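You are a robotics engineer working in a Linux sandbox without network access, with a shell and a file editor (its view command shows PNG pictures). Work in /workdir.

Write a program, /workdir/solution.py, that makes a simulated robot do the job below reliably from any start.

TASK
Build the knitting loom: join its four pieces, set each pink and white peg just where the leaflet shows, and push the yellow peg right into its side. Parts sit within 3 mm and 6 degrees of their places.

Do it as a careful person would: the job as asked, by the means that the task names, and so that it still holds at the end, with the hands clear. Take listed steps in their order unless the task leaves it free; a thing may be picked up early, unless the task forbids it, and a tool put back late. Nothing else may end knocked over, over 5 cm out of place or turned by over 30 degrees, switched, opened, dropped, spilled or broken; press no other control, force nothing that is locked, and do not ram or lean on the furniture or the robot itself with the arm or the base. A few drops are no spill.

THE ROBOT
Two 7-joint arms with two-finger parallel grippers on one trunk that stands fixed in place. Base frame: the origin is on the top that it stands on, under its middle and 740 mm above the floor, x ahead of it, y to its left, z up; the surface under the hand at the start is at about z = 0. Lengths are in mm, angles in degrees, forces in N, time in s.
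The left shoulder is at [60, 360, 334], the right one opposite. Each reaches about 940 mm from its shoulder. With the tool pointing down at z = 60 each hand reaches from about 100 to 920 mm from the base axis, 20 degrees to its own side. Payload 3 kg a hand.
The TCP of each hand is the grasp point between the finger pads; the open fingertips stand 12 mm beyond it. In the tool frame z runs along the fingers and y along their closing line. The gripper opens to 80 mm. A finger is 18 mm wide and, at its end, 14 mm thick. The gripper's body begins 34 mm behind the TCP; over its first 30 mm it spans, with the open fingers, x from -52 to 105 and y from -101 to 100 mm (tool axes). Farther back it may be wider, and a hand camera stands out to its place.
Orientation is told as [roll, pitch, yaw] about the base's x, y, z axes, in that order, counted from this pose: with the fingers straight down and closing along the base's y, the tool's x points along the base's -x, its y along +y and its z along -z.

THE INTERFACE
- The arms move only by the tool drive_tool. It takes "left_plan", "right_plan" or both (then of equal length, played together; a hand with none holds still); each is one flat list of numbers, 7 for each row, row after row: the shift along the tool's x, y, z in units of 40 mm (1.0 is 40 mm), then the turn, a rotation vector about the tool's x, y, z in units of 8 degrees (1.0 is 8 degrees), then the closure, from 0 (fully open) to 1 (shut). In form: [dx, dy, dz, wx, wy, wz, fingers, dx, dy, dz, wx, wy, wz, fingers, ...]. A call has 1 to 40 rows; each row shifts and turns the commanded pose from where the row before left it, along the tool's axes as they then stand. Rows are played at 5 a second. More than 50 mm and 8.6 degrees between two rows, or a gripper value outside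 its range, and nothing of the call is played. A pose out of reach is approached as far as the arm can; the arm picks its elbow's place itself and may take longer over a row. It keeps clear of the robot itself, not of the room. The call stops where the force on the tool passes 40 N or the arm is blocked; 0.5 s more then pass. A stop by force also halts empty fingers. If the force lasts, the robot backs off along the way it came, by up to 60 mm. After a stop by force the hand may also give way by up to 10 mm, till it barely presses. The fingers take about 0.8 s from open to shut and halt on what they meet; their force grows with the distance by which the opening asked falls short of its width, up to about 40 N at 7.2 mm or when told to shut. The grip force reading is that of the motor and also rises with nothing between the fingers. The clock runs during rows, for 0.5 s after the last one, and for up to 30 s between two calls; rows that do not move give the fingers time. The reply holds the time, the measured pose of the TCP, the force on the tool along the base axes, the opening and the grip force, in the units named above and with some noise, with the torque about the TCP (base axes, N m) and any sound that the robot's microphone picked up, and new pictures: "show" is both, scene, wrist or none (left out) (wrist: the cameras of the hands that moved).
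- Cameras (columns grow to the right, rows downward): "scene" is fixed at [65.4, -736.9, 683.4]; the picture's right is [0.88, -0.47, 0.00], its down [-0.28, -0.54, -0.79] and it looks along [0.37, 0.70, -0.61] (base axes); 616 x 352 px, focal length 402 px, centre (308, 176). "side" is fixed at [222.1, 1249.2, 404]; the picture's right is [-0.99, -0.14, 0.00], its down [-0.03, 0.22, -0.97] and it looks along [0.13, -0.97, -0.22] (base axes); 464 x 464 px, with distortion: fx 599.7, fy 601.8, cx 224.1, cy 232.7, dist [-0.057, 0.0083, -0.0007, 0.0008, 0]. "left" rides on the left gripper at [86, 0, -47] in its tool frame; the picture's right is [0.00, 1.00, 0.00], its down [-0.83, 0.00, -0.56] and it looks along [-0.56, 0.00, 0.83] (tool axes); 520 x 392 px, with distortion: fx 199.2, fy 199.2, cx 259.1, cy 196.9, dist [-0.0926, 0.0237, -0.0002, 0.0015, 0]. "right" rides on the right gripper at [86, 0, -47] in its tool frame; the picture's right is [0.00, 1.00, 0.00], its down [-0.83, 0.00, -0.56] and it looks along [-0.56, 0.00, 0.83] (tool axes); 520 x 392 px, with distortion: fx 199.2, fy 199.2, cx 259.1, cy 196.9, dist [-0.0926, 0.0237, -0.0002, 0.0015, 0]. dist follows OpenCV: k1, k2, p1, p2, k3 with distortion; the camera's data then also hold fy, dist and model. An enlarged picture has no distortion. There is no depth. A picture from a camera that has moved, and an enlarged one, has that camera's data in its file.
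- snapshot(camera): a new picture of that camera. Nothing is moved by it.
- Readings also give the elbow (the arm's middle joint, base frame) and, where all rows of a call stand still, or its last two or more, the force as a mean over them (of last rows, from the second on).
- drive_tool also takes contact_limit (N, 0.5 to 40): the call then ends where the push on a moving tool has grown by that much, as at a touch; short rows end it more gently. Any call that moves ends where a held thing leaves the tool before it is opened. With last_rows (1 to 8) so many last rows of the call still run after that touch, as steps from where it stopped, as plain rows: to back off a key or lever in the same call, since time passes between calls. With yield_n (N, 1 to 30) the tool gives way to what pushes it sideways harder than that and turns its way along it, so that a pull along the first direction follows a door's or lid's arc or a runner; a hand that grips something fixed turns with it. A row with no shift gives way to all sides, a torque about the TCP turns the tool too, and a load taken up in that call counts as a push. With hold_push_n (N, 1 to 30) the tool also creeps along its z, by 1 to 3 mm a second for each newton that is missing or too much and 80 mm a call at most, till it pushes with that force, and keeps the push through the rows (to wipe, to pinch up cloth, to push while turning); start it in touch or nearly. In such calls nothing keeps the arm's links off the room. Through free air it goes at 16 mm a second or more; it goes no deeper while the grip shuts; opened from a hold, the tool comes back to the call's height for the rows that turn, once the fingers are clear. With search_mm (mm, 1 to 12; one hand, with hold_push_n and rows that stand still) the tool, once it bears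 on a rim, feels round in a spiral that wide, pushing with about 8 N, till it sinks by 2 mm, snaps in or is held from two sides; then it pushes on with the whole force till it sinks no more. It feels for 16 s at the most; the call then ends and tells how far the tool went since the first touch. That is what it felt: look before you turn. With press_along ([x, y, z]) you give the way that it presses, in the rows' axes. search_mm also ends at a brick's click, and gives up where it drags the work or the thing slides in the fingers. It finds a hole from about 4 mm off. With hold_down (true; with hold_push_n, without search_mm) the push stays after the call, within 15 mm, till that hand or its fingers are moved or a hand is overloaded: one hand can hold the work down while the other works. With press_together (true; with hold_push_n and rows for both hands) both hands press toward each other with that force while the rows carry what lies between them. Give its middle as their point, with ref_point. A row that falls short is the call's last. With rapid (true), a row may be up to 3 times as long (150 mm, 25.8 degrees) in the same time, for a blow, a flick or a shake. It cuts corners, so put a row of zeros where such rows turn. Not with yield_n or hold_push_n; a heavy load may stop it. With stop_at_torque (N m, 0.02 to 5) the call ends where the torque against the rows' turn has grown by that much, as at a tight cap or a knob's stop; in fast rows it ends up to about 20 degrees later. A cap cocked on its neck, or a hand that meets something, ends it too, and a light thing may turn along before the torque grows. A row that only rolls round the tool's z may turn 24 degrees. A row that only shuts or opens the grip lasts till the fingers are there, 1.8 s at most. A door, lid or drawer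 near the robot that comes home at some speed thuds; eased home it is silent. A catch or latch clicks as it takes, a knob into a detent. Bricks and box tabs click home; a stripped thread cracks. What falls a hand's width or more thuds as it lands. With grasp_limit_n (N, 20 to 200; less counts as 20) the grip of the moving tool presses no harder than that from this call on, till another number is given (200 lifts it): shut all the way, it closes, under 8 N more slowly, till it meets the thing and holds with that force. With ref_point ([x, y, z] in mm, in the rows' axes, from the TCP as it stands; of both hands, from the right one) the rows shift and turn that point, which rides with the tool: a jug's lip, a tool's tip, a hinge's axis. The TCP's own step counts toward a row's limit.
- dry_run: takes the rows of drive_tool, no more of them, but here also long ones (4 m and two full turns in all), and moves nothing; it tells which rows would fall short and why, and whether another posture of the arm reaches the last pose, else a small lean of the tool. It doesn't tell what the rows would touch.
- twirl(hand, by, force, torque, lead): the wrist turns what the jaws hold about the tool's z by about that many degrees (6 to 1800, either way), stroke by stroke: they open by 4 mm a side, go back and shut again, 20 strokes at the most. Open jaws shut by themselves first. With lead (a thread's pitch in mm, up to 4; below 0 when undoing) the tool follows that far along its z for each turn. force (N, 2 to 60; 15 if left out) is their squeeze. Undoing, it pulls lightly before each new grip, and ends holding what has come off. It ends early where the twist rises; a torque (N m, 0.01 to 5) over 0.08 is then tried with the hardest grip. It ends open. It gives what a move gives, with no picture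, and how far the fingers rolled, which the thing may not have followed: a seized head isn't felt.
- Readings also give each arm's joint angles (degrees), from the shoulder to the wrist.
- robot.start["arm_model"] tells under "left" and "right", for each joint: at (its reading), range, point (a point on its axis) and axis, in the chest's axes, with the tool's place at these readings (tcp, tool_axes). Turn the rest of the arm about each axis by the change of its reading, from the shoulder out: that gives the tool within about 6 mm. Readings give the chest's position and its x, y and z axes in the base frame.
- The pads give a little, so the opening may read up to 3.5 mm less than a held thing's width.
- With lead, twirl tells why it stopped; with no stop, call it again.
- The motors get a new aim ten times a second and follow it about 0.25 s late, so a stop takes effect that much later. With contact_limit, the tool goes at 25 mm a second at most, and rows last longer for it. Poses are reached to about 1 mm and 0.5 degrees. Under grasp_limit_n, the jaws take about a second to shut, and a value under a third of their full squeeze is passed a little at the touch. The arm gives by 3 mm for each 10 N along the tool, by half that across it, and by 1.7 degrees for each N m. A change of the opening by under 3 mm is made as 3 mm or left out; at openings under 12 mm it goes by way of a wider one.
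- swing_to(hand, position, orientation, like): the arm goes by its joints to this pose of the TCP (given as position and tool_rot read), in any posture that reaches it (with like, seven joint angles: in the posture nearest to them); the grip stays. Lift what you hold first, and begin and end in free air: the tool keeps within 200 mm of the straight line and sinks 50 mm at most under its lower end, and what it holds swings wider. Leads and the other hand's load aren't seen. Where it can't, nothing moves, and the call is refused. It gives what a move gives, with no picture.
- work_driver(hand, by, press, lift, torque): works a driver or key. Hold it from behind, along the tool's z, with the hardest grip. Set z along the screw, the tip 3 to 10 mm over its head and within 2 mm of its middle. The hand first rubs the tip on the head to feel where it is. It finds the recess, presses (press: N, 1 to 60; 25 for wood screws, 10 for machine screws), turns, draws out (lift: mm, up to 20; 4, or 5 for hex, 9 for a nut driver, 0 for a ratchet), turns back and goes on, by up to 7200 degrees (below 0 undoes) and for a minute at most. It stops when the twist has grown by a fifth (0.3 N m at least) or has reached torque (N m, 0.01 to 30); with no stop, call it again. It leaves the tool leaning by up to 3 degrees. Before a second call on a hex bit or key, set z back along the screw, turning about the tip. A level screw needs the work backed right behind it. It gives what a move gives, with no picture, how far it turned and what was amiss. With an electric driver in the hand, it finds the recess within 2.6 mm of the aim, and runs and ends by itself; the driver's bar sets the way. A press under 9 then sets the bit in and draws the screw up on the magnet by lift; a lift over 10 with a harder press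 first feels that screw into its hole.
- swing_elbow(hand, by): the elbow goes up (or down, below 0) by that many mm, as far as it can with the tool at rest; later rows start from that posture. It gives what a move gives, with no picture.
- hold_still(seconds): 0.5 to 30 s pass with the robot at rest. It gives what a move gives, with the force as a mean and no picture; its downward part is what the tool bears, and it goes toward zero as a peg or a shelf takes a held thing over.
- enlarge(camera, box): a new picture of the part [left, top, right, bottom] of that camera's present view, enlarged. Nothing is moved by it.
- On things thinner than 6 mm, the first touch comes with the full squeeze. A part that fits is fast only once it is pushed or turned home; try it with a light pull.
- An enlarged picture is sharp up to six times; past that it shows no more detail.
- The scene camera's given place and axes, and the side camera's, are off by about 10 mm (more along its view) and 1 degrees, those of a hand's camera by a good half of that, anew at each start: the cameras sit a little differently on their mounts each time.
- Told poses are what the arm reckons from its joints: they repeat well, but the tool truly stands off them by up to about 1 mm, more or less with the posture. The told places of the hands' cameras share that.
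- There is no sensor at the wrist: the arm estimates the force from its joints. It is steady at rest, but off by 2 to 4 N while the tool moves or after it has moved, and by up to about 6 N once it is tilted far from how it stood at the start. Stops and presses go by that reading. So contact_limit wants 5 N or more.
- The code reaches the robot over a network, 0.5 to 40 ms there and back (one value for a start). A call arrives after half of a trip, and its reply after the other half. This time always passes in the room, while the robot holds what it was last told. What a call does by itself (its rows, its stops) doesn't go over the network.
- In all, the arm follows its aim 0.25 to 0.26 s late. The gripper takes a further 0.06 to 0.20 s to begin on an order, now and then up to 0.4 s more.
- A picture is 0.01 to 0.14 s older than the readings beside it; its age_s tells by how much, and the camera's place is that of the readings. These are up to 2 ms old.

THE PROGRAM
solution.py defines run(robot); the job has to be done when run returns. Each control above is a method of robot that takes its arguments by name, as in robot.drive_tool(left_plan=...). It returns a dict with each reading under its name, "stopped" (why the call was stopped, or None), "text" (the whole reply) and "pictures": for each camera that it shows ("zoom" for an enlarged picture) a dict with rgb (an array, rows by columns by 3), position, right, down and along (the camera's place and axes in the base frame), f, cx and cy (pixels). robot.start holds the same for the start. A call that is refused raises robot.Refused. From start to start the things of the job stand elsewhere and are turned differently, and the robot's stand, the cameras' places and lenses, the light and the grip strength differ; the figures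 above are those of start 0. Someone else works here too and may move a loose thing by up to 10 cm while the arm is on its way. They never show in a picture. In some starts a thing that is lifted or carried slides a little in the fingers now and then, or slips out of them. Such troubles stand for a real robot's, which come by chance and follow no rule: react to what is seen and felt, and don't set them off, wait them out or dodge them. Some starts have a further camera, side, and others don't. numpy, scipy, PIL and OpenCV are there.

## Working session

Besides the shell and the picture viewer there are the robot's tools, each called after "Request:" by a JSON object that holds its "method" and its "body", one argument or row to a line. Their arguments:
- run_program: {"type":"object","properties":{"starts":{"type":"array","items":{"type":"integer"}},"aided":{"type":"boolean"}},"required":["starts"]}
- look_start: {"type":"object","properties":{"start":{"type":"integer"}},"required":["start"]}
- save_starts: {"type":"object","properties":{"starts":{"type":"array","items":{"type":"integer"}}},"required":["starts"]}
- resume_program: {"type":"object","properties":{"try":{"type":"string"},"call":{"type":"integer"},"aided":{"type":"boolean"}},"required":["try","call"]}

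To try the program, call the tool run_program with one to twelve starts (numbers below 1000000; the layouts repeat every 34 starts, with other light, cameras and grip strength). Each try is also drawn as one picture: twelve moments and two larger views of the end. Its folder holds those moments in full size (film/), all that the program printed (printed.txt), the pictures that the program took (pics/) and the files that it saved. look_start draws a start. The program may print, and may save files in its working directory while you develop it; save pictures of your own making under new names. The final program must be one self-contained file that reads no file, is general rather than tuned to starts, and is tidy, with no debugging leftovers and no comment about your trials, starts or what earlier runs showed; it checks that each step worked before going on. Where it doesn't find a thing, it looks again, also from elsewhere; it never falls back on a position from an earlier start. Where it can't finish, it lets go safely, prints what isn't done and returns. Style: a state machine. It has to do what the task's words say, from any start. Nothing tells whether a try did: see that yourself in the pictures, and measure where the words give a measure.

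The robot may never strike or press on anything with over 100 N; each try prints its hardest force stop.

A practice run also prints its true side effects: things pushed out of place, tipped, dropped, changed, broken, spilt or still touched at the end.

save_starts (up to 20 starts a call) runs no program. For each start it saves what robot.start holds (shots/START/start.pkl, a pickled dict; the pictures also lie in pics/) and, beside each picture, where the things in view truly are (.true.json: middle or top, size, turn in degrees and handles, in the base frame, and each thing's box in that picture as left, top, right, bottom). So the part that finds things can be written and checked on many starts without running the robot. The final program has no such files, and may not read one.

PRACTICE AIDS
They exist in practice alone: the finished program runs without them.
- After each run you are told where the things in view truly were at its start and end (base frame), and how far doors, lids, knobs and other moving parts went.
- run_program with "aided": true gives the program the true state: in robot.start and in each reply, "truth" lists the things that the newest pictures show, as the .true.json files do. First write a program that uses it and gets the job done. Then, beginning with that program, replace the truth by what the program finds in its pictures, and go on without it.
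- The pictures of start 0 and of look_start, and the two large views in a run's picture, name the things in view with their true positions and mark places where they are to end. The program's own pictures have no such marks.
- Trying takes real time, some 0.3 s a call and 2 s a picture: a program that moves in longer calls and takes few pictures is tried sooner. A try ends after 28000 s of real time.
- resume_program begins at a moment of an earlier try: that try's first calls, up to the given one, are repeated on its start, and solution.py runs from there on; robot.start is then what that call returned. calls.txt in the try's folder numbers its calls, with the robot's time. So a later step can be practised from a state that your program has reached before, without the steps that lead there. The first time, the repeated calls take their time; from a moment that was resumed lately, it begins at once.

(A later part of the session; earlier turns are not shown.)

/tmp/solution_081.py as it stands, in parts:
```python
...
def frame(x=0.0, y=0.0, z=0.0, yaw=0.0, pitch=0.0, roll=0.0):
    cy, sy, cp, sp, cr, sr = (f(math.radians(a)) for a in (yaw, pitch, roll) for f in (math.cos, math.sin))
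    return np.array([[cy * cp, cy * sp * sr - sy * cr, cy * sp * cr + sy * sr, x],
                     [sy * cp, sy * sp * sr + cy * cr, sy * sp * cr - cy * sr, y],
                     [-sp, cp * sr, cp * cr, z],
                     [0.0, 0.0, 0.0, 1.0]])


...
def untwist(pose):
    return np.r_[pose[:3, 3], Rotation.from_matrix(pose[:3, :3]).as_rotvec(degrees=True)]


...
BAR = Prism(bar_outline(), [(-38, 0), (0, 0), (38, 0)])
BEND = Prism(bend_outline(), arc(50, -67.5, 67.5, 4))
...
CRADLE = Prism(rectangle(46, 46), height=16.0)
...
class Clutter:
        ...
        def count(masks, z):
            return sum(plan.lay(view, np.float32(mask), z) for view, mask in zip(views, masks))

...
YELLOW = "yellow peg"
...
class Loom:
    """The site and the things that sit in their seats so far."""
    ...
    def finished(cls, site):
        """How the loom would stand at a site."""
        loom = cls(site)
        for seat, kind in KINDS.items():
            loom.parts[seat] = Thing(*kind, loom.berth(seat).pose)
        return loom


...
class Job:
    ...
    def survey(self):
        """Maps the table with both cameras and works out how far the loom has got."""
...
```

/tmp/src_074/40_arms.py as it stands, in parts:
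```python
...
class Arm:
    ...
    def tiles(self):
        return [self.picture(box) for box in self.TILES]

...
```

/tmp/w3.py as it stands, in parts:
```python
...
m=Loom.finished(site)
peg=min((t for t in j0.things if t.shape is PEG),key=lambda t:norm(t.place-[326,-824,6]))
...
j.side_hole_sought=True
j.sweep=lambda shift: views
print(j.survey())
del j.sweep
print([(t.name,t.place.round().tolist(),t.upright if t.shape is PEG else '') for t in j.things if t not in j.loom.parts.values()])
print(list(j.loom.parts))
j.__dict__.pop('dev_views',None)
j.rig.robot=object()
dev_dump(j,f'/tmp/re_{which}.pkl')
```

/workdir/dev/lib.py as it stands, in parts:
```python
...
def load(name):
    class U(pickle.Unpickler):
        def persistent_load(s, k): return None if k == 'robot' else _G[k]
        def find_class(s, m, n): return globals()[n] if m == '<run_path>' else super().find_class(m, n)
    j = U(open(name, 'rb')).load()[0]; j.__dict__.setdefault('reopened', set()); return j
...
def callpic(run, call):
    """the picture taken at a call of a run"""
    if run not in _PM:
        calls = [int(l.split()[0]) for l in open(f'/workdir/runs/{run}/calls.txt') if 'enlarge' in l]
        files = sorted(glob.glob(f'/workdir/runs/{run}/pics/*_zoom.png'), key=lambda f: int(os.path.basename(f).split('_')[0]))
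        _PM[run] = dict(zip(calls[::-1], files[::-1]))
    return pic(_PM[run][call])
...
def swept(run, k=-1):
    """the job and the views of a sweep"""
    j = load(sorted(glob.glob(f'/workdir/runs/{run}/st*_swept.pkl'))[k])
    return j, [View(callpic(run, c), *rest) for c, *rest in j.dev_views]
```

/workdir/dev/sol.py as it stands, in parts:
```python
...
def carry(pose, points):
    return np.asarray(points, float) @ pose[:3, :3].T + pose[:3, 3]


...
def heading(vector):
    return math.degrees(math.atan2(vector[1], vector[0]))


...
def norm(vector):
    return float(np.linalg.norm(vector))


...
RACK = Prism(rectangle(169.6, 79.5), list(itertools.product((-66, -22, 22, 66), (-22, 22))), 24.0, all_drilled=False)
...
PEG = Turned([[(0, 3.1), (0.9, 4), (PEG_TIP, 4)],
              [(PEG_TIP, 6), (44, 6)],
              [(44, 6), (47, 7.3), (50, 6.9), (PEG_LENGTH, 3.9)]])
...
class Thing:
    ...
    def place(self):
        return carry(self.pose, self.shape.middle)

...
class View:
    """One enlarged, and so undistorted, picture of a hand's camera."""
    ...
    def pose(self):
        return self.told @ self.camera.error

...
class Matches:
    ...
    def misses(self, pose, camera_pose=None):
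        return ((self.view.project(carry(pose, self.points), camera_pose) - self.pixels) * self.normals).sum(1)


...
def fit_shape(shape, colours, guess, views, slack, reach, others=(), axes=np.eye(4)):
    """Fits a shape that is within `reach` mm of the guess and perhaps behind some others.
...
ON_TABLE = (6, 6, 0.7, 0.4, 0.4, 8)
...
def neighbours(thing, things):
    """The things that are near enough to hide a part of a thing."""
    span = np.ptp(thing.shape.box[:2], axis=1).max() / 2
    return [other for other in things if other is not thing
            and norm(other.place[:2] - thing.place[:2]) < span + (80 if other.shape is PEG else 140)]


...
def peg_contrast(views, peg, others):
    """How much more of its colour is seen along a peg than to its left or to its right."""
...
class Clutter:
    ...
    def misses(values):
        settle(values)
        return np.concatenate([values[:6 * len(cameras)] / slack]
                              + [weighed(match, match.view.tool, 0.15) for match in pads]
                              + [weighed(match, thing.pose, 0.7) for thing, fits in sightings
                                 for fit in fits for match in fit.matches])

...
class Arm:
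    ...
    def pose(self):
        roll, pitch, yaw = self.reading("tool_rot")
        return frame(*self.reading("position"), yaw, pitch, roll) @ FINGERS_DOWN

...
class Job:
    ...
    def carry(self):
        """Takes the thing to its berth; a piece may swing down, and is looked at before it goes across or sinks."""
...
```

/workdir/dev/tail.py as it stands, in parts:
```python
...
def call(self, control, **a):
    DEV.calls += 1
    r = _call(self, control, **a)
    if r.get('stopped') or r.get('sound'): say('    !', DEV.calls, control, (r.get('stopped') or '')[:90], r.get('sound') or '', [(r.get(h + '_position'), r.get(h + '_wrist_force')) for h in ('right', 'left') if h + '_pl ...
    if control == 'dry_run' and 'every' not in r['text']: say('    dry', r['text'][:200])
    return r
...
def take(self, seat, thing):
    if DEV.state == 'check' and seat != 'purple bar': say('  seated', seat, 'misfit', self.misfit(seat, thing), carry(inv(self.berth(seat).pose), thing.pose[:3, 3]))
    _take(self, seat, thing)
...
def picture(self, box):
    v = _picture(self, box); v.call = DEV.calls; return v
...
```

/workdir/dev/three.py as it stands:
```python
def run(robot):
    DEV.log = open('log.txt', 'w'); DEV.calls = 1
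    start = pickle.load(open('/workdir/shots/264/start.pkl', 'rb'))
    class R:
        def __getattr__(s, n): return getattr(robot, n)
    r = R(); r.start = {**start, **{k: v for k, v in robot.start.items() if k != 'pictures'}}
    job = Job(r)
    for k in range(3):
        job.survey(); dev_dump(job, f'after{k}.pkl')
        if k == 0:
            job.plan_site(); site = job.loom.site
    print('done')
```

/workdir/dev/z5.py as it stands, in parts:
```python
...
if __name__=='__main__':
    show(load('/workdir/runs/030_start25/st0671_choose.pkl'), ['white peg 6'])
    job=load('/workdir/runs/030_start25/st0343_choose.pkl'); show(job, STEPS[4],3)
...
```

View /tmp/b.png

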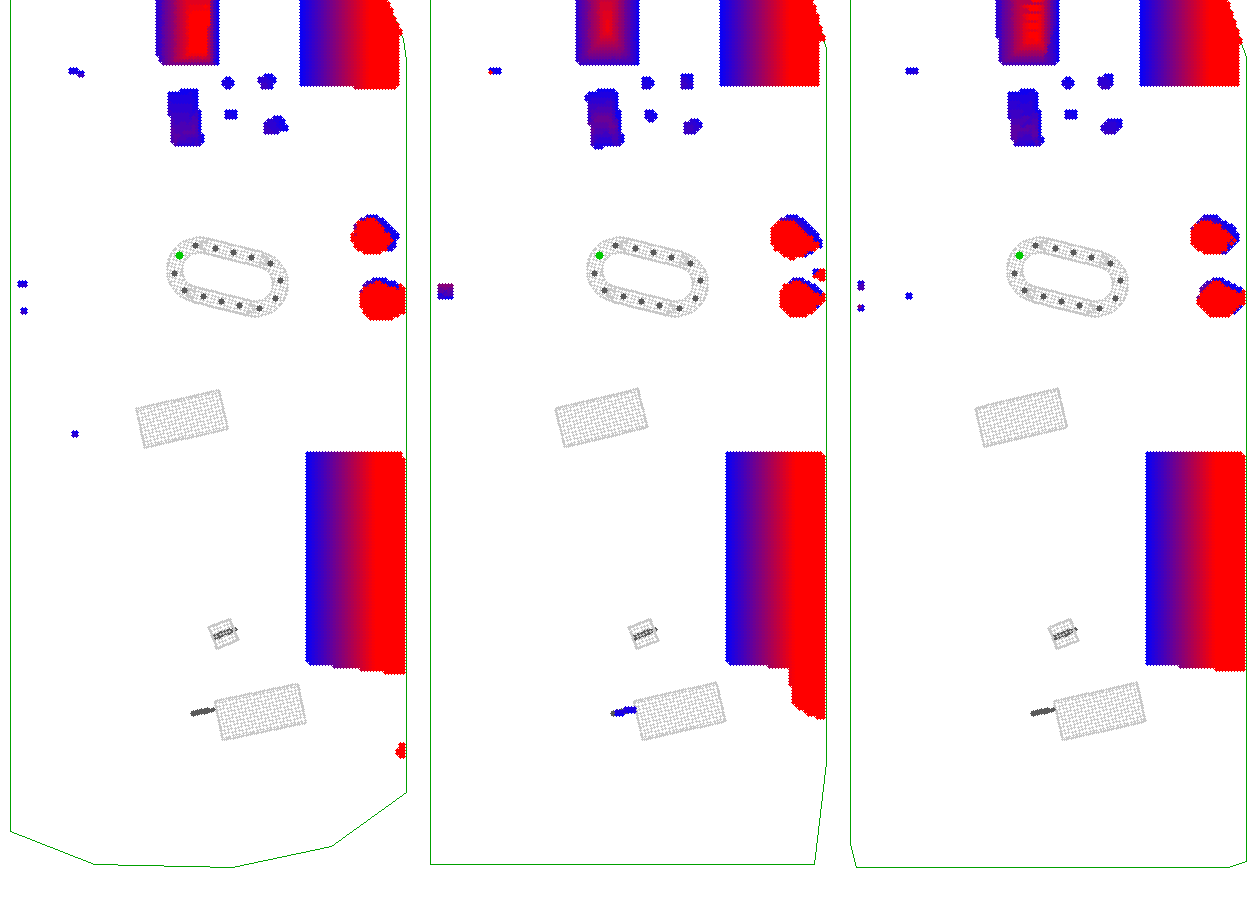

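```bash
cd /workdir && python3 - <<'E'
s=open('/tmp/w3.py').read()
s=s.replace("j.sweep=lambda shift: views\n","""j.sweep=lambda shift: views
_cp=confirm_pegs
def confirm_pegs(guesses,colour,views,things):
    if colour=='white':
        for guess,slack,reach in guesses:
            near=neighbours(Thing(PEG,colour,guess),things)
            fit=fit_shape(PEG,[colour],guess,views,slack,reach,near); peg=Thing(PEG,colour,fit.pose)
            c=peg_contrast(views,peg,near)
            if fit.quality>0.42 and c>0.15 or norm(peg.place-[326,-824,6])<30: print('  cand',peg.place.round(),peg.pose[:3,2].round(2),'r',reach,'q',round(fit.quality,2),'c',round(c,2),'n',sum(m.sought for m in fit.matches))
    return _cp(guesses,colour,views,things)
""")
open('/tmp/w5.py','w').write(s)
E
cd /tmp && for w in a b c; do (python3 /tmp/w5.py $w > /tmp/w5_$w.txt 2>&1 &) ; done; sleep 60; while pgrep -f w5.py >/dev/null; do sleep 3; done; grep -h "cand\|found" /tmp/w5_?.txt
```

```text
  cand [ 325. -823.    7.] [0.98 0.19 0.04] r 6 q 0.64 c 1.0 n 419
  cand [ 326. -823.    7.] [-0.98 -0.18  0.04] r 6 q 0.88 c 1.0 n 408
  cand [517. 692.   7.] [0.06 1.   0.04] r 6 q 0.57 c 1.0 n 367
  cand [518. 698.   7.] [-0.19 -0.98  0.04] r 6 q 0.43 c 1.0 n 318
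  cand [518. 701.   8.] [0.06 1.   0.04] r 6 q 0.59 c 0.96 n 322
  cand [518. 710.   6.] [ 0.02 -1.    0.04] r 6 q 0.48 c 0.96 n 290
  cand [518. 674.   6.] [ 0.06 -1.    0.04] r 6 q 0.49 c 0.44 n 439
  cand [ 326. -823.    7.] [0.99 0.14 0.04] r 6 q 0.62 c 1.0 n 400
  cand [ 334. -822.    6.] [-0.98 -0.18  0.04] r 6 q 0.61 c 1.0 n 333
  cand [406. 841.   5.] [1.   0.03 0.04] r 6 q 0.43 c 0.89 n 405
  cand [ 314. -826.    7.] [0.96 0.26 0.04] r 6 q 0.58 c 1.0 n 426
  cand [ 315. -825.    7.] [-0.98 -0.22  0.04] r 6 q 0.61 c 0.56 n 429
  cand [ 189. -849.   27.] [ 0.01 -0.    1.  ] r 6 q 0.74 c 0.85 n 243
  cand [ 424. -849.   38.] [-0.01 -0.    1.  ] r 3 q 0.85 c 0.69 n 186
  cand [ 414. -805.   38.] [ 0.01 -0.    1.  ] r 3 q 0.94 c 0.99 n 320
  cand [ 467. -842.   36.] [ 0. -0.  1.] r 3 q 0.88 c 0.73 n 153
  cand [ 458. -799.   37.] [0. 0. 1.] r 3 q 0.98 c 0.97 n 160
  cand [ 501. -790.   36.] [0. 0. 1.] r 3 q 0.98 c 0.99 n 160
  cand [ 414. -805.   38.] [ 0.01 -0.    1.  ] r 6 q 0.94 c 0.99 n 319
  cand [ 458. -799.   37.] [0.01 0.   1.  ] r 6 q 0.97 c 0.97 n 159
  cand [ 501. -789.   37.] [ 0. -0.  1.] r 6 q 0.98 c 0.99 n 160
  cand [ 467. -842.   36.] [ 0.01 -0.    1.  ] r 6 q 0.88 c 0.73 n 153
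  cand [ 326. -823.    7.] [-0.98 -0.17  0.04] r 6 q 0.87 c 1.0 n 409
  cand [ 424. -849.   38.] [-0.02  0.    1.  ] r 6 q 0.85 c 0.7 n 184
  cand [ 189. -849.   27.] [ 0.01 -0.01  1.  ] r 6 q 0.71 c 0.85 n 245
  found {'wood_f': 3, 'purple_f': 1, 'teal_f': 3, 'pink': 7, 'white': 7, 'yellow': 1} lying 1 seated 2 MB 416
  cand [ 325. -824.    6.] [0.98 0.2  0.04] r 6 q 0.47 c 0.97 n 565
  cand [ 325. -824.    7.] [-0.98 -0.19  0.04] r 6 q 0.52 c 1.0 n 565
  cand [517. 687.   7.] [0.05 1.   0.04] r 6 q 0.52 c 0.97 n 398
  cand [517. 692.   7.] [ 0.06 -1.    0.04] r 6 q 0.55 c 0.84 n 391
  cand [517. 671.   7.] [0.04 1.   0.04] r 6 q 0.44 c 0.99 n 426
  cand [517. 679.   6.] [ 0.06 -1.    0.04] r 6 q 0.56 c 0.57 n 396
  cand [517. 697.   7.] [0.05 1.   0.04] r 6 q 0.56 c 0.82 n 398
  cand [517. 702.   7.] [ 0.06 -1.    0.04] r 6 q 0.54 c 0.94 n 389
  cand [643. 887.   7.] [0.95 0.32 0.04] r 6 q 0.83 c 0.33 n 92
  cand [518. 707.   6.] [0.06 1.   0.04] r 6 q 0.57 c 0.7 n 394
  cand [518. 713.   6.] [ 0.05 -1.    0.04] r 6 q 0.53 c 0.87 n 386
  cand [ 325. -824.    6.] [0.98 0.19 0.04] r 6 q 0.47 c 0.96 n 560
  cand [ 336. -822.    6.] [-0.98 -0.19  0.04] r 6 q 0.39 c 1.0 n 444
  cand [517. 661.   7.] [0.04 1.   0.04] r 6 q 0.53 c 0.92 n 441
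  cand [517. 667.   6.] [ 0.05 -1.    0.04] r 6 q 0.53 c 0.4 n 430
  cand [362.  -4.  35.] [-0.  0.  1.] r 3 q 0.95 c 0.69 n 520
  cand [289.  19.  36.] [-0.    0.01  1.  ] r 3 q 0.84 c 0.64 n 475
  cand [437. -20.  35.] [0.   0.01 1.  ] r 3 q 0.95 c 0.7 n 422
  cand [480.  36.  35.] [-0.01  0.    1.  ] r 3 q 0.97 c 0.7 n 382
  cand [350. 102.  36.] [-0.01  0.    1.  ] r 3 q 0.97 c 0.75 n 373
  cand [424.  83.  35.] [-0. -0.  1.] r 3 q 0.94 c 0.7 n 408
  cand [ 325. -824.    7.] [-0.98 -0.19  0.04] r 6 q 0.51 c 1.0 n 566
  cand [362.  -4.  35.] [-0.  0.  1.] r 6 q 0.97 c 0.69 n 524
  cand [437. -20.  35.] [-0.    0.01  1.  ] r 6 q 0.96 c 0.7 n 421
  cand [480.  36.  35.] [-0.01  0.    1.  ] r 6 q 0.98 c 0.7 n 383
  cand [424.  83.  35.] [-0. -0.  1.] r 6 q 0.93 c 0.7 n 411
  cand [350. 102.  36.] [-0.01  0.    1.  ] r 6 q 0.95 c 0.74 n 371
  cand [289.  19.  36.] [-0.    0.01  1.  ] r 6 q 0.84 c 0.64 n 474
  found {'wood_f': 3, 'purple_f': 1, 'teal_f': 3, 'pink': 7, 'white': 6, 'yellow': 1} lying 0 seated 17 MB 417
  cand [ 324. -824.    7.] [0.98 0.19 0.04] r 6 q 0.65 c 0.97 n 520
  cand [ 325. -824.    7.] [-0.98 -0.17  0.04] r 6 q 0.9 c 1.0 n 515
  cand [516. 686.   7.] [0.05 1.   0.04] r 6 q 0.46 c 1.0 n 383
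  cand [517. 691.   6.] [ 0.04 -1.    0.04] r 6 q 0.51 c 0.89 n 376
  cand [517. 696.   8.] [0.06 1.   0.04] r 6 q 0.58 c 0.93 n 379
  cand [517. 673.   7.] [0.04 1.   0.04] r 6 q 0.45 c 0.99 n 392
  cand [517. 679.   7.] [ 0.05 -1.    0.04] r 6 q 0.55 c 0.58 n 380
  cand [ 313. -826.    7.] [0.97 0.26 0.04] r 6 q 0.67 c 1.0 n 556
  cand [ 320. -825.    8.] [-0.98 -0.18  0.04] r 6 q 0.76 c 0.81 n 545
  cand [ 326. -824.    7.] [0.99 0.16 0.04] r 6 q 0.63 c 0.95 n 513
  cand [ 334. -822.    7.] [-0.99 -0.17  0.04] r 6 q 0.62 c 1.0 n 415
  cand [518. 707.   7.] [0.06 1.   0.04] r 6 q 0.56 c 0.77 n 380
  cand [518. 713.   7.] [ 0.06 -1.    0.04] r 6 q 0.5 c 0.88 n 371
  cand [517. 667.   7.] [0.06 1.   0.04] r 6 q 0.48 c 0.97 n 392
  cand [362.  -4.  35.] [-0.01  0.    1.  ] r 3 q 0.96 c 0.77 n 423
  cand [437. -20.  35.] [-0.    0.01  1.  ] r 3 q 0.93 c 0.69 n 571
  cand [479.  36.  35.] [0. 0. 1.] r 3 q 0.93 c 0.7 n 483
  cand [350. 103.  35.] [-0.01 -0.    1.  ] r 3 q 0.93 c 0.71 n 474
  cand [423.  83.  35.] [-0.  0.  1.] r 3 q 0.94 c 0.7 n 570
  cand [289.  19.  35.] [-0.01  0.    1.  ] r 3 q 0.91 c 0.8 n 461
  cand [ 325. -824.    7.] [-0.98 -0.17  0.04] r 6 q 0.9 c 1.0 n 515
  cand [362.  -4.  35.] [-0.01  0.    1.  ] r 6 q 0.96 c 0.77 n 424
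  cand [437. -20.  35.] [-0.    0.01  1.  ] r 6 q 0.94 c 0.69 n 563
  cand [479.  36.  35.] [0. 0. 1.] r 6 q 0.93 c 0.71 n 482
  cand [423.  83.  35.] [-0.  0.  1.] r 6 q 0.93 c 0.7 n 576
  cand [350. 103.  35.] [-0.01 -0.    1.  ] r 6 q 0.95 c 0.71 n 472
  cand [289.  19.  35.] [-0.01  0.    1.  ] r 6 q 0.9 c 0.8 n 462
  found {'wood_f': 3, 'purple_f': 1, 'teal_f': 3, 'pink': 7, 'white': 7, 'yellow': 1} lying 1 seated 17 MB 416
```

```bash
cd /workdir && grep -n "^class View" -A75 src/20*.py | head -130; grep -n "^def fit_shape" -B42 -A62 src/2*.py | cut -d- -f2- | cut -c1-140; grep -n "def perch" -A22 src/40_arms.py; grep -n "def tiles" -A22 src/40_arms.py
```

```text
52:class View:
53-    """One enlarged, and so undistorted, picture of a hand's camera."""
54-
55-    def __init__(self, picture, camera, reading, width, robot_balls=()):
56-        self.camera = camera
57-        self.reading = reading
58-        self.width = width
59-        self.robot_balls = np.reshape(robot_balls, (-1, 4))
60-        self.rgb = np.asarray(picture["rgb"])
61-        self.focal = float(picture["f"])
62-        self.centre = np.array([picture["cx"], picture["cy"]], float) - 0.5
63-        self.size = np.array(self.rgb.shape[1::-1])
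64-        u, _, v = np.linalg.svd(np.c_[picture["right"], picture["down"], picture["along"]])
65-        self.told = np.eye(4)
66-        self.told[:3, :3], self.told[:3, 3] = u @ v, picture["position"]
67-        self.maps = {}
68-
69-    @property
70-    def tool(self):
71-        return self.told @ inv(self.camera.mount)
72-
73-    @property
74-    def pose(self):
75-        return self.told @ self.camera.error
76-
77-    @property
78-    def eye(self):
79-        return self.pose[:3, 3]
80-
81-    @property
82-    def matrix(self):
83-        lens = np.array([[self.focal, 0, self.centre[0]], [0, self.focal, self.centre[1]], [0, 0, 1]])
84-        return lens @ inv(self.pose)[:3]
85-
86-    def project(self, points, pose=None):
87-        seen = carry(inv(self.pose if pose is None else pose), points)
88-        return seen[..., :2] / np.maximum(seen[..., 2:], 1) * self.focal + self.centre
89-
90-    def contains(self, pixels, margin=1.0):
91-        return ((pixels >= margin) & (pixels <= self.size - 1 - margin)).all(-1)
92-
93-    def scale(self, point):
94-        """Pixels per mm at a point."""
95-        return self.focal / max(carry(inv(self.pose), point)[2], 20)
96-
97-    def fill(self, mask, points, value):
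98-        """Paints the convex outline of some points into a mask."""
99-        cv2.fillConvexPoly(mask, cv2.convexHull(np.int32(np.round(self.project(points)))), value)
100-
101-    def behind_robot(self, points):
102-        """Which points have an arm or this camera's own hand in front of them."""
103-        middles, radii = self.robot_balls[:, :3] - self.eye, self.robot_balls[:, 3]
104-        rays = points - self.eye
105-        lengths = np.linalg.norm(rays, axis=1, keepdims=True)
106-        ahead = rays @ middles.T / lengths
107-        run = np.clip(ahead, 0, lengths)
108-        arms = (middles ** 2).sum(1) - 2 * run * ahead + run ** 2 < radii ** 2
109-        boxes = np.array(finger_boxes(self.width) + BODY_BOXES[:2], float) + [-1.2, 1.2]
110-        eye = carry(inv(self.tool), self.eye)
111-        low, high = ((boxes[..., k] - eye) / (rays @ self.tool[:3, :3] + 1e-9)[:, None] for k in (0, 1))
112-        enter, leave = np.minimum(low, high).max(2), np.maximum(low, high).min(2)
113-        return arms.any(1) | ((enter < leave) & (enter > 0) & (enter < 1)).any(1)
114-
115-    @cached_property
116-    def clear(self):
117-        """1 where the picture shows the room, 0 where the robot is in the way."""
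118-        pixels = np.mgrid[:self.size[0]:4, :self.size[1]:4].T + 1.5
119-        rays = np.dstack([(pixels - self.centre) / self.focal, np.ones(pixels.shape[:2])])
120-        blocked = self.behind_robot(carry(self.pose, 1000 * rays.reshape(-1, 3))).reshape(pixels.shape[:2])
121-        return cv2.resize(np.float32(~blocked), tuple(map(int, self.size)), interpolation=cv2.INTER_NEAREST)
122-
123-    def shows(self, points):
124-        seen = self.contains(self.project(points), 3)
125-        if seen.any():
126-            seen[seen] = ~self.behind_robot(points[seen])
127-        return seen
        good = peak > 9
    return Matches(view, contour.points[good], (pixels + found[:, None] * normals)[good], normals[good], len(good))


@dataclass
class Fit:
    pose: np.ndarray
    matches: list

    @property
    def sought(self):
        """How many edge points were in sight."""
        return sum(match.sought for match in self.matches)

    @cached_property
    def quality(self):
        """The share of them that agree with the pictures."""
        return sum((np.abs(match.misses(self.pose)) < 0.9).sum() for match in self.matches) / max(self.sought, 25)


def solve_pose(matches, pose, guess, pivot, slack, tolerance):
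    """Gauss-Newton on the edge misses, held to the guess by `slack` (mm and degrees about the pivot).

    A seventh unknown is by how many pixels blur and shading make the shape look fatter or thinner all round.
    """
    stiffness = 1 / np.square([*slack, 0.4])
    for _ in range(4):
        normal, pull = np.diag(stiffness), -np.r_[untwist(inv(guess @ pivot) @ pose @ pivot), 0] * stiffness
        nudges = [pose @ pivot @ twist(0.05 * axis) @ inv(pivot) for axis in np.eye(6)]
        for match in matches:
            if len(match.points):
                misses = match.misses(pose)
                slopes = np.column_stack([*((match.misses(nudge) - misses) / 0.05 for nudge in nudges),
                                          np.ones(len(misses))])
                spread = tolerance ** 2 + misses ** 2 * (1 + (misses / tolerance) ** 2 / 9)
                weights = min(1, 40 / len(misses)) / spread
                normal = normal + slopes.T @ (slopes * weights[:, None])
                pull = pull - slopes.T @ (misses * weights)
        pose = pose @ pivot @ twist(np.linalg.solve(normal, pull)[:6]) @ inv(pivot)
    return pose


262:def fit_shape(shape, colours, guess, views, slack, reach, others=(), axes=np.eye(4)):
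    """Fits a shape that is within `reach` mm of the guess and perhaps behind some others.

    The slack counts along the given axes.  With a reach of 0 the guess is only polished.
    """
    middle = carry(guess, shape.middle)
    pivot = inv(guess) @ shifted(axes, middle - axes[:3, 3])
    views = [view for view in views if view.shows(carry(guess, shape.balls[:, :3])).any()]
    pose, matches = guess, []
    if views:
        scales = np.array([view.scale(middle) for view in views])
        spans = [reach] * math.ceil(reach / 9)
        while spans and spans[-1] * scales.max() > 5:
            spans.append(spans[-1] * 0.6)
        for reaches in [np.maximum(span * scales, 3.5) for span in spans] + [[2.5] * len(views), [1.8] * len(views)]:
            matches = [match_edges(view, visible_contour(view, shape, pose, others), pose, colours, pixels)
                       for view, pixels in zip(views, reaches)]
            pose = solve_pose(matches, pose, guess, pivot, np.asarray(slack, float), max(0.35, max(reaches) / 6))
    return Fit(pose, matches)
151:    def perch(self, bearing):
152-        """Swings the camera high over the table, into a relaxed posture; the bearing counts toward the middle."""
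153-        yaw = -self.side * bearing
154-        tool = self.pose_at([yaw, 320, 470, 0, 25, 0]) @ frame(*-MOUNT[:3, 3])
155-        stopped = self.rig.call("swing_to", hand=self.name, position=tool[:3, 3].tolist(), orientation=[0, 25, yaw],
156-                                like=[bearing, 0, 0, 110, 0, 100, 0])["stopped"]
157-        if stopped:
158-            raise Trouble(f"the {self.name} arm was stopped: {stopped}")
159-        self.parked = bearing if bearing in (self.PARKING, self.FAR_PARKING) else None
160-
161-    def picture(self, box):
162-        reply = self.rig.call("enlarge", camera=self.name, box=[float(edge) for edge in box])
163-        view = View(reply["pictures"]["zoom"], self.camera, self.pose, self.width,
164-                    np.vstack([self.balls(False), self.other.balls(True)]))
165-        self.drift = self.pose @ inv(view.tool)
166-        return view
167-
168-    def tiles(self):
169-        return [self.picture(box) for box in self.TILES]
170-
171-    def look(self, points):
172-        """An enlarged picture that shows these points as far as the camera does."""
173-        seen = carry(inv(self.pose @ self.camera.mount @ self.camera.error), points)
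168:    def tiles(self):
169-        return [self.picture(box) for box in self.TILES]
170-
171-    def look(self, points):
172-        """An enlarged picture that shows these points as far as the camera does."""
173-        seen = carry(inv(self.pose @ self.camera.mount @ self.camera.error), points)
174-        rays = np.clip(seen[:, :2] / np.maximum(seen[:, 2:], 10), -1.5, 1.5)
175-        squares = (rays ** 2).sum(1, keepdims=True)
176-        k1, k2 = (0, 0) if self.lens["dist"] is None else self.lens["dist"][:2]
177-        pixels = [self.lens["cx"], self.lens["cy"]] + self.lens["f"] * rays * (1 + k1 * squares + k2 * squares ** 2)
178-        size = np.array([520.0, 392.0])
179-        low, high = np.clip(pixels.min(0) - 6, 0, size), np.clip(pixels.max(0) + 6, 0, size)
180-        half = size / 2 * np.clip(((high - low) / size).max(), 1 / 6, 0.95)
181-        middle = np.clip((low + high) / 2, half, size - half)
182-        return self.picture(np.r_[middle - half, middle + half])
```

```bash
cd /workdir && cat > /tmp/w6.py <<'E'
exec(open('/workdir/dev/lib.py').read())
j0=load('/workdir/runs/084_start264/after1.pkl')
peg=min((t for t in j0.things if t.shape is PEG),key=lambda t:norm(t.place-[326,-824,6]))
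racks=[t for t in j0.things if t.shape is RACK]
print([a.camera.error.round(3)[:3,3] for a in j0.rig.arms])
ims=[]
for RUN,k,first in (('084_start264',0,1),('084_start264',1,54),('084_start264',2,103),('082_start264',0,1),('082_start264',1,142),('082_start264',2,577),('082_start264',0,626)):
    calls=[int(l.split()[0]) for l in open(f'/workdir/runs/{RUN}/calls.txt') if 'enlarge' in l]
    j=load(sorted(glob.glob('/workdir/runs/084_start264/st*_swept.pkl'))[k])
    for a,b in zip(j.rig.arms,j0.rig.arms): a.camera.__dict__.update(b.camera.__dict__)
    cs=[c for c in calls if c>=first][:36]
    views=[View(callpic(RUN,c),*rest) for c,(_,*rest) in zip(cs,j.dev_views)]
    for v,c in zip(views,cs): v.c=c; v.age=callpic(RUN,c).get('age_s')
    f=fit_shape(PEG,['white'],peg.pose,views,ON_TABLE,6,racks)
    print(RUN,first,'q',round(f.quality,2))
    for m in f.matches:
        own=fit_shape(PEG,['white'],peg.pose,[m.view],(5,5,.1,.1,.1,5),6,racks)
        print('    ',m.view.c,m.view.age,'n',m.sought,'ok',int((np.abs(m.misses(f.pose))<.9).sum()),'own',round(own.quality,2),(carry(own.pose,PEG.middle)-peg.place).round(1))
E
python3 /tmp/w6.py
```

```text
[array([1.99, 2.7 , 2.63]), array([-3.27, -8.13,  1.98])]
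084_start264 1 q 0.94
     11 0.131 n 136 ok 135 own 0.99 [-0.   0.2 -0. ]
     15 0.11 n 148 ok 137 own 0.95 [-0.  -0.3 -0. ]
     18 0.106 n 102 ok 92 own 0.9 [-0.3 -0.3 -0. ]
     20 0.12 n 129 ok 119 own 0.95 [-0.5 -0.3 -0. ]
084_start264 54 q 0.92
     60 0.104 n 142 ok 138 own 1.0 [ 0.1  0.1 -0. ]
     64 0.13 n 147 ok 130 own 0.89 [ 0.1 -0.1 -0. ]
     67 0.106 n 127 ok 114 own 0.91 [-0.5  0.1 -0. ]
084_start264 103 q 0.94
     109 0.132 n 128 ok 115 own 0.95 [-0.  -0.6 -0. ]
     113 0.107 n 146 ok 142 own 0.97 [-0.  -0.2 -0. ]
     114 0.114 n 41 ok 41 own 1.0 [-0.5  0.5 -0. ]
     118 0.107 n 134 ok 128 own 0.96 [-0.3 -0.2 -0. ]
     121 0.113 n 127 ok 114 own 0.87 [-0.5  0.2 -0. ]
082_start264 1 q 0.93
     10 0.125 n 137 ok 122 own 0.95 [-0.2 -0.2 -0. ]
     14 0.105 n 148 ok 144 own 0.95 [-0.2 -0.2 -0. ]
     17 0.117 n 104 ok 99 own 0.93 [-0.2  1.2 -0. ]
     19 0.13 n 129 ok 118 own 0.92 [-0.9  0.8 -0. ]
082_start264 142 q 0.89
     146 0.112 n 142 ok 139 own 1.0 [ 1.  1. -0.]
     150 0.108 n 143 ok 127 own 0.95 [-0.3  0.1 -0. ]
     153 0.132 n 126 ok 98 own 0.87 [-0.5  1.2 -0. ]
082_start264 577 q 0.51
     581 0.125 n 129 ok 99 own 0.92 [ 1.3 -0.1 -0. ]
     585 0.11 n 146 ok 49 own 0.95 [-0.3  2.1 -0. ]
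     586 0.117 n 41 ok 40 own 0.98 [-0.7  1.2 -0. ]
     590 0.126 n 134 ok 16 own 0.98 [ 0.4 -2.3  0. ]
     593 0.125 n 126 ok 87 own 0.89 [-1.1  0.8 -0. ]
082_start264 626 q 0.9
     630 0.112 n 136 ok 126 own 0.92 [-0.   0.2 -0. ]
     634 0.125 n 148 ok 130 own 0.91 [ 0.2 -0.4 -0. ]
     637 0.121 n 106 ok 93 own 0.88 [ 0.1  0.1 -0. ]
     639 0.102 n 129 ok 117 own 0.91 [-0.3  0.  -0. ]
```

```bash
cd /workdir && cat > /tmp/w7.py <<'E'
exec(open('/workdir/dev/lib.py').read())
for RUN,first in (('084_start264',103),('082_start264',142),('082_start264',577),('082_start264',626)):
    L={int(l.split()[0]):l.split() for l in open(f'/workdir/runs/{RUN}/calls.txt')}
    cs=[c for c in L if L[c][3]=='enlarge' and c>=first][:20]
    print(RUN,first)
    for g in range(0,20,4):
        ps=[callpic(RUN,c) for c in cs[g:g+4]]
        print('  ',cs[g],'swing',round(float(L[cs[g]-1][1])-float(L[cs[g]-2][1]),1),np.round(ps[0]['position'],1),[np.round(np.subtract(p['position'],ps[0]['position']),1).tolist() for p in ps[1:]],[round(heading(np.array(p['along'])),2) for p in ps],[round(math.degrees(math.asin(p['along'][2])),2) for p in ps][::3])
E
python3 /tmp/w7.py; cat runs/082_start264/pics/624_zoom.json
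```

```text
084_start264 103
   106 swing 2.0 [  47.6 -679.7  469.7] [[-0.4, 0.0, -0.1], [-0.4, 0.0, -0.1], [-0.3, 0.0, 0.0]] [-91.28, -91.1, -91.06, -91.02] [-81.0, -81.0]
   111 swing 1.6 [ 233.7 -627.7  469.3] [[0.0, -0.1, 0.0], [-0.1, -0.1, 0.0], [-0.1, -0.1, 0.0]] [-56.38, -56.27, -56.14, -56.09] [-80.61, -80.61]
   116 swing 1.9 [ 356.5 -479.4  469.5] [[0.0, 0.0, 0.0], [0.0, -0.1, 0.0], [0.0, -0.1, 0.0]] [-22.94, -22.86, -22.86, -22.82] [-80.79, -80.79]
   121 swing 1.9 [ 371.1 -286.8  469. ] [[0.1, -0.1, 0.0], [0.1, -0.1, 0.0], [0.1, -0.2, 0.0]] [12.87, 12.9, 12.93, 12.97] [-80.57, -80.57]
   126 swing 1.8 [ 272.4 -121.7  469.4] [[0.1, 0.0, 0.0], [0.1, -0.1, 0.0], [0.2, -0.1, 0.0]] [46.67, 46.7, 46.77, 46.85] [-80.64, -80.64]
082_start264 142
   143 swing 1.3 [ 179.  -656.7  469.5] [[0.1, 0.1, 0.0], [0.2, 0.1, 0.0], [0.2, 0.3, 0.0]] [-68.26, -68.35, -68.31, -67.95] [-80.86, -80.86]
   148 swing 2.4 [ 327.7 -533.9  469.1] [[0.0, 0.0, 0.0], [0.0, 0.0, 0.0], [0.0, 0.0, 0.0]] [-33.67, -33.7, -33.7, -33.7] [-80.86, -80.86]
   153 swing 1.6 [ 378.7 -348.5  469.7] [[0.0, 0.0, 0.0], [0.0, -0.1, 0.0], [0.0, -0.2, -0.1]] [1.82, 1.96, 2.1, 2.17] [-80.75, -80.75]
   158 swing 1.9 [ 314.3 -167.   469.5] [[0.1, 0.0, 0.0], [0.1, -0.1, 0.0], [0.1, -0.1, 0.0]] [35.7, 35.77, 35.8, 35.85] [-80.68, -80.68]
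   163 swing 2.5 [158.1 -55.6 469.6] [[0.0, 0.0, 0.0], [0.0, 0.0, 0.0], [0.0, 0.0, 0.0]] [72.07, 72.05, 72.05, 72.05] [-80.72, -80.72]
082_start264 577
   578 swing 2.0 [  48.1 -680.3  469.7] [[0.2, 0.3, 0.0], [0.3, 0.7, 0.0], [0.4, 0.8, 0.1]] [-91.31, -91.02, -90.76, -90.73] [-80.89, -80.93]
   583 swing 1.6 [ 234.9 -628.1  469.8] [[0.0, 0.0, 0.1], [0.0, -0.1, 0.0], [0.0, -0.2, 0.0]] [-57.05, -56.74, -56.6, -56.48] [-80.97, -81.08]
   588 swing 1.8 [ 357.2 -479.8  469.5] [[0.0, -0.1, 0.0], [0.0, -0.2, 0.0], [0.0, -0.2, 0.0]] [-21.09, -21.37, -21.69, -21.74] [-80.97, -80.97]
   593 swing 1.7 [ 371.5 -287.4  469.6] [[0.0, -0.1, 0.0], [0.0, -0.2, 0.0], [0.0, -0.2, 0.0]] [11.61, 11.73, 11.83, 11.9] [-80.82, -80.82]
   598 swing 1.8 [ 273.1 -121.5  469.8] [[0.0, -0.1, 0.0], [0.2, -0.1, 0.0], [0.5, -0.1, 0.0]] [48.13, 48.23, 48.31, 48.36] [-80.82, -80.82]
082_start264 626
   627 swing 1.8 [ 114.4 -675.4  469.7] [[0.0, 0.0, 0.0], [0.1, 0.0, 0.0], [0.1, 0.0, 0.0]] [-77.8, -77.85, -77.88, -77.92] [-80.97, -80.97]
   632 swing 1.9 [ 286.4 -586.4  469.4] [[0.1, 0.1, 0.0], [0.2, 0.2, 0.0], [0.2, 0.2, 0.0]] [-43.71, -43.88, -43.93, -43.96] [-80.79, -80.82]
   637 swing 1.9 [ 375.4 -415.7  469.7] [[0.0, 0.1, 0.0], [0.0, 0.1, 0.0], [0.0, 0.1, -0.1]] [-8.78, -8.78, -8.74, -8.74] [-80.93, -80.93]
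   642 swing 1.7 [ 349.3 -224.4  469.1] [[0.0, 0.0, 0.0], [0.0, -0.1, 0.0], [0.0, -0.1, 0.0]] [25.03, 25.09, 25.16, 25.2] [-80.5, -80.47]
   647 swing 1.6 [219.2 -82.8 469.5] [[0.0, -0.1, 0.0], [0.1, -0.1, 0.0], [0.1, -0.1, 0.0]] [59.15, 59.26, 59.35, 59.38] [-80.4, -80.4]
{"position": [48.5, -679.5, 469.8], "right": [0.9994, -0.0349, 0.0035], "down": [-0.035, -0.9869, 0.1578], "along": [-0.002, -0.1579, -0.9875], "f": 394.3, "cx": 20.3, "cy": 79.5, "age_s": 0.125}
```

```bash
cd /workdir && rm -rf /tmp/src_081 && cp -r src /tmp/src_081 && grep -n "hold_still" src/*.py; cat > /tmp/w8.py <<'E'
exec(open('/tmp/solution_081.py').read().replace('def run(robot)','def run0(robot)'))
exec(open('/workdir/dev/lib.py').read())
RUN='082_start264'
calls=[int(l.split()[0]) for l in open(f'/workdir/runs/{RUN}/calls.txt') if 'enlarge' in l]
S=sorted(glob.glob('/workdir/runs/084_start264/st*_swept.pkl'))
j=load(S[0])
def views_for(k,first):
    meta=load(S[k]); cam={id(a.camera):b.camera for a,b in zip(meta.rig.arms,j.rig.arms)}
    return [View(callpic(RUN,c),cam[id(m[1])],*m[2:]) for c,m in zip([c for c in calls if c>=first][:36],meta.dev_views)]
def show(): print([(t.place.round().tolist()) for t in j.things if t.colour=='white' and t not in j.loom.parts.values()],flush=True)
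j.sweep=lambda s: views_for(0,1); j.survey(); show(); print([untwist(a.camera.error) for a in j.rig.arms])
m=Loom.finished(frame(375.3,46.5,0,-14)); m.parts={'purple bar':m.parts['purple bar']}
j.things=[t for t in j.things if t.shape not in (BAR,BEND)]+list(m.parts.values()); j.loom=m
j.sweep=lambda s: views_for(1,142); j.survey(); show()
m=Loom.finished(frame(375.3,46.5,0,-14)); del m.parts['white peg 6']; m.parts.pop(YELLOW,None)
j.things=[t for t in j.things if t.shape in (RACK,CRADLE) or t.colour=='yellow' or (t.shape is PEG and not t.upright)]+list(m.parts.values()); j.loom=m
j.sweep=lambda s: views_for(2,577); j.survey(); show()
j.sweep=lambda s: views_for(0,626); j.survey(); show()
E
(cd /tmp && python3 /tmp/w8.py > /tmp/w8.txt 2>&1 &); sleep 5
python3 - <<'E'
p='/workdir/src/40_arms.py'
s=open(p).read()
old='''    def tiles(self):
        return [self.picture(box) for box in self.TILES]
'''
new='''    def tiles(self):
        """Pictures of the whole view.  They lag behind the readings, so the arm has to come to rest first."""
        self.rig.call("hold_still", seconds=0.6)
        return [self.picture(box) for box in self.TILES]
'''
assert s.count(old)==1
open(p,'w').write(s.replace(old,new))
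E
bash dev/build.sh dev/tail.py dev/three.py
```

```text
(no output)
```

Request:
{"method": "resume_program", "body": {
  "try": "082_start264",
  "call": 1
}}

```text
start 264: the program ran to its end; ended at 163 s after 178 calls; force stops 0; side effects: none; picture: runs/085_start264/film.png
truly, at the start (base frame, mm): knitting loom bar middle [271.0, -750.0, 11.0], turned 56.0 degrees; knitting loom bar middle [315.0, -383.0, 11.0], turned 47.0 degrees; knitting loom bend middle [531.0, -156.0, 11.0], turned -75.0 degrees; knitting loom bend middle [177.0, -550.0, 11.0], turned 57.0 degrees; loom peg middle [225.0, -275.0, 36.0], turned -77.0 degrees; loom peg middle [258.0, -222.0, 36.0], turned -77.0 degrees; loom peg middle [267.0, -265.0, 36.0], turned -77.0 degrees; loom peg middle [300.0, -212.0, 36.0], turned -77.0 degrees; loom peg middle [310.0, -255.0, 36.0], turned -77.0 degrees; loom peg middle [343.0, -202.0, 36.0], turned -77.0 degrees; loom peg middle [326.0, -824.0, 6.0], turned -91.0 degrees; loom peg middle [190.0, -850.0, 26.0], turned -101.0 degrees; loom peg middle [416.0, -808.0, 36.0], turned -78.0 degrees; loom peg middle [425.0, -851.0, 36.0], turned -78.0 degrees; loom peg middle [459.0, -799.0, 36.0], turned -78.0 degrees; loom peg middle [468.0, -842.0, 36.0], turned -78.0 degrees
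truly, at the end (base frame, mm): knitting loom bar middle [271.0, -750.0, 11.0], turned 56.0 degrees; knitting loom bar middle [315.0, -383.0, 11.0], turned 47.0 degrees; knitting loom bend middle [531.0, -156.0, 11.0], turned -75.0 degrees; knitting loom bend middle [177.0, -550.0, 11.0], turned 57.0 degrees; loom peg middle [225.0, -275.0, 36.0], turned -77.0 degrees; loom peg middle [258.0, -222.0, 36.0], turned -77.0 degrees; loom peg middle [267.0, -265.0, 36.0], turned -77.0 degrees; loom peg middle [300.0, -212.0, 36.0], turned -77.0 degrees; loom peg middle [310.0, -255.0, 36.0], turned -77.0 degrees; loom peg middle [343.0, -202.0, 36.0], turned -77.0 degrees; loom peg middle [326.0, -824.0, 6.0], turned -91.0 degrees; loom peg middle [190.0, -850.0, 26.0], turned -101.0 degrees; loom peg middle [416.0, -808.0, 36.0], turned -78.0 degrees; loom peg middle [425.0, -851.0, 36.0], turned -78.0 degrees; loom peg middle [459.0, -799.0, 36.0], turned -78.0 degrees; loom peg middle [468.0, -842.0, 36.0], turned -78.0 degrees
done
```

```bash
cd /workdir && cp /tmp/solution_081.py solution.py; cat /tmp/w8.txt; cat runs/085_start264/log.txt; cat > /tmp/w9.py <<'E'
exec(open('/workdir/dev/lib.py').read())
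for RUN in ('084_start264','085_start264'):
    for k in range(3):
        ja=load(f'/workdir/runs/{RUN}/after{k}.pkl')
        j,views=swept(RUN,k)
        for a,b in zip(j.rig.arms,ja.rig.arms): a.camera.__dict__.update(b.camera.__dict__)
        drift=[abs(heading(views[g].told[:3,2])-heading(views[g+3].told[:3,2])) for g in range(0,36,4)]
        q=[fit_shape(t.shape,[t.colour],t.pose,views,ON_TABLE,3,neighbours(t,ja.things)).quality for t in ja.things if t.shape in (PEG,BAR,BEND)]
        print(RUN,k,'turn',np.round(drift,2),'q min/mean',round(min(q),2),round(np.mean(q),3),len(q))
    print([untwist(a.camera.error) for a in ja.rig.arms])
E
python3 /tmp/w9.py
```

```text
SURVEY call 0 clock 36.3 real 0
  found {'wood_f': 3, 'teal_f': 3, 'purple_f': 1, 'pink': 7, 'white': 7, 'yellow': 1} lying 1 seated 0 MB 385
[[458.0, -798.0, 36.0], [415.0, -808.0, 36.0], [502.0, -789.0, 36.0], [468.0, -842.0, 36.0], [326.0, -825.0, 4.0], [425.0, -851.0, 36.0], [189.0, -851.0, 26.0]]
[array([ 1.72,  2.61,  2.81, -0.14,  0.18,  0.31]), array([-3.63, -7.85,  1.81,  0.18, -0.01,  0.28])]
SURVEY call 0 clock 36.3 real 24
  found {'wood_f': 3, 'purple_f': 1, 'teal_f': 3, 'pink': 7, 'white': 7, 'yellow': 1} lying 1 seated 2 MB 442
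[[459.0, -799.0, 36.0], [502.0, -790.0, 36.0], [415.0, -806.0, 37.0], [468.0, -842.0, 35.0], [425.0, -849.0, 38.0], [327.0, -824.0, 5.0], [189.0, -850.0, 27.0]]
SURVEY call 0 clock 36.3 real 41
  found {'wood_f': 3, 'purple_f': 1, 'teal_f': 3, 'pink': 7, 'white': 7, 'yellow': 1} lying 1 seated 17 MB 442
[[641.0, 887.0, 7.0]]
SURVEY call 0 clock 36.3 real 61
  found {'wood_f': 3, 'purple_f': 1, 'teal_f': 3, 'pink': 7, 'white': 7, 'yellow': 1} lying 1 seated 17 MB 444
[[326.0, -824.0, 6.0]]
SURVEY call 1 clock 1.5 real 0
  found {'wood_f': 3, 'teal_f': 3, 'purple_f': 1, 'pink': 7, 'white': 7, 'yellow': 1} lying 1 seated 0 MB 383
PLAN_SITE call 63 clock 44.5 real 77
  site [375.  45.] -15.0
SURVEY call 63 clock 44.5 real 94
  found {'wood_f': 3, 'teal_f': 3, 'purple_f': 1, 'pink': 7, 'white': 7, 'yellow': 1} lying 1 seated 0 MB 442
SURVEY call 121 clock 112.0 real 187
  found {'wood_f': 3, 'teal_f': 3, 'purple_f': 1, 'pink': 7, 'white': 7, 'yellow': 1} lying 1 seated 0 MB 442
084_start264 0 turn [0.06 0.09 0.11 0.08 0.27 0.   0.09 0.32 0.64] q min/mean 0.82 0.93 19
084_start264 1 turn [0.11 0.08 0.09 0.19 0.3  0.11 0.19 0.13 0.23] q min/mean 0.81 0.896 19
084_start264 2 turn [0.24 0.31 0.12 0.09 0.17 0.25 0.85 0.69 0.22] q min/mean 0.73 0.877 19
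[array([ 1.99,  2.7 ,  2.63, -0.09,  0.1 ,  0.4 ]), array([-3.27, -8.13,  1.98,  0.18, -0.03,  0.38])]
085_start264 0 turn [0.   0.01 0.01 0.   0.   0.   0.   0.   0.02] q min/mean 0.8 0.941 19
085_start264 1 turn [0.   0.   0.02 0.   0.   0.   0.02 0.   0.  ] q min/mean 0.8 0.934 19
085_start264 2 turn [0.02 0.   0.   0.   0.01 0.02 0.   0.   0.  ] q min/mean 0.86 0.946 19
[array([ 1.66,  2.67,  2.62, -0.12,  0.15,  0.38]), array([-3.18, -8.1 ,  2.05,  0.17, -0.06,  0.31])]
```

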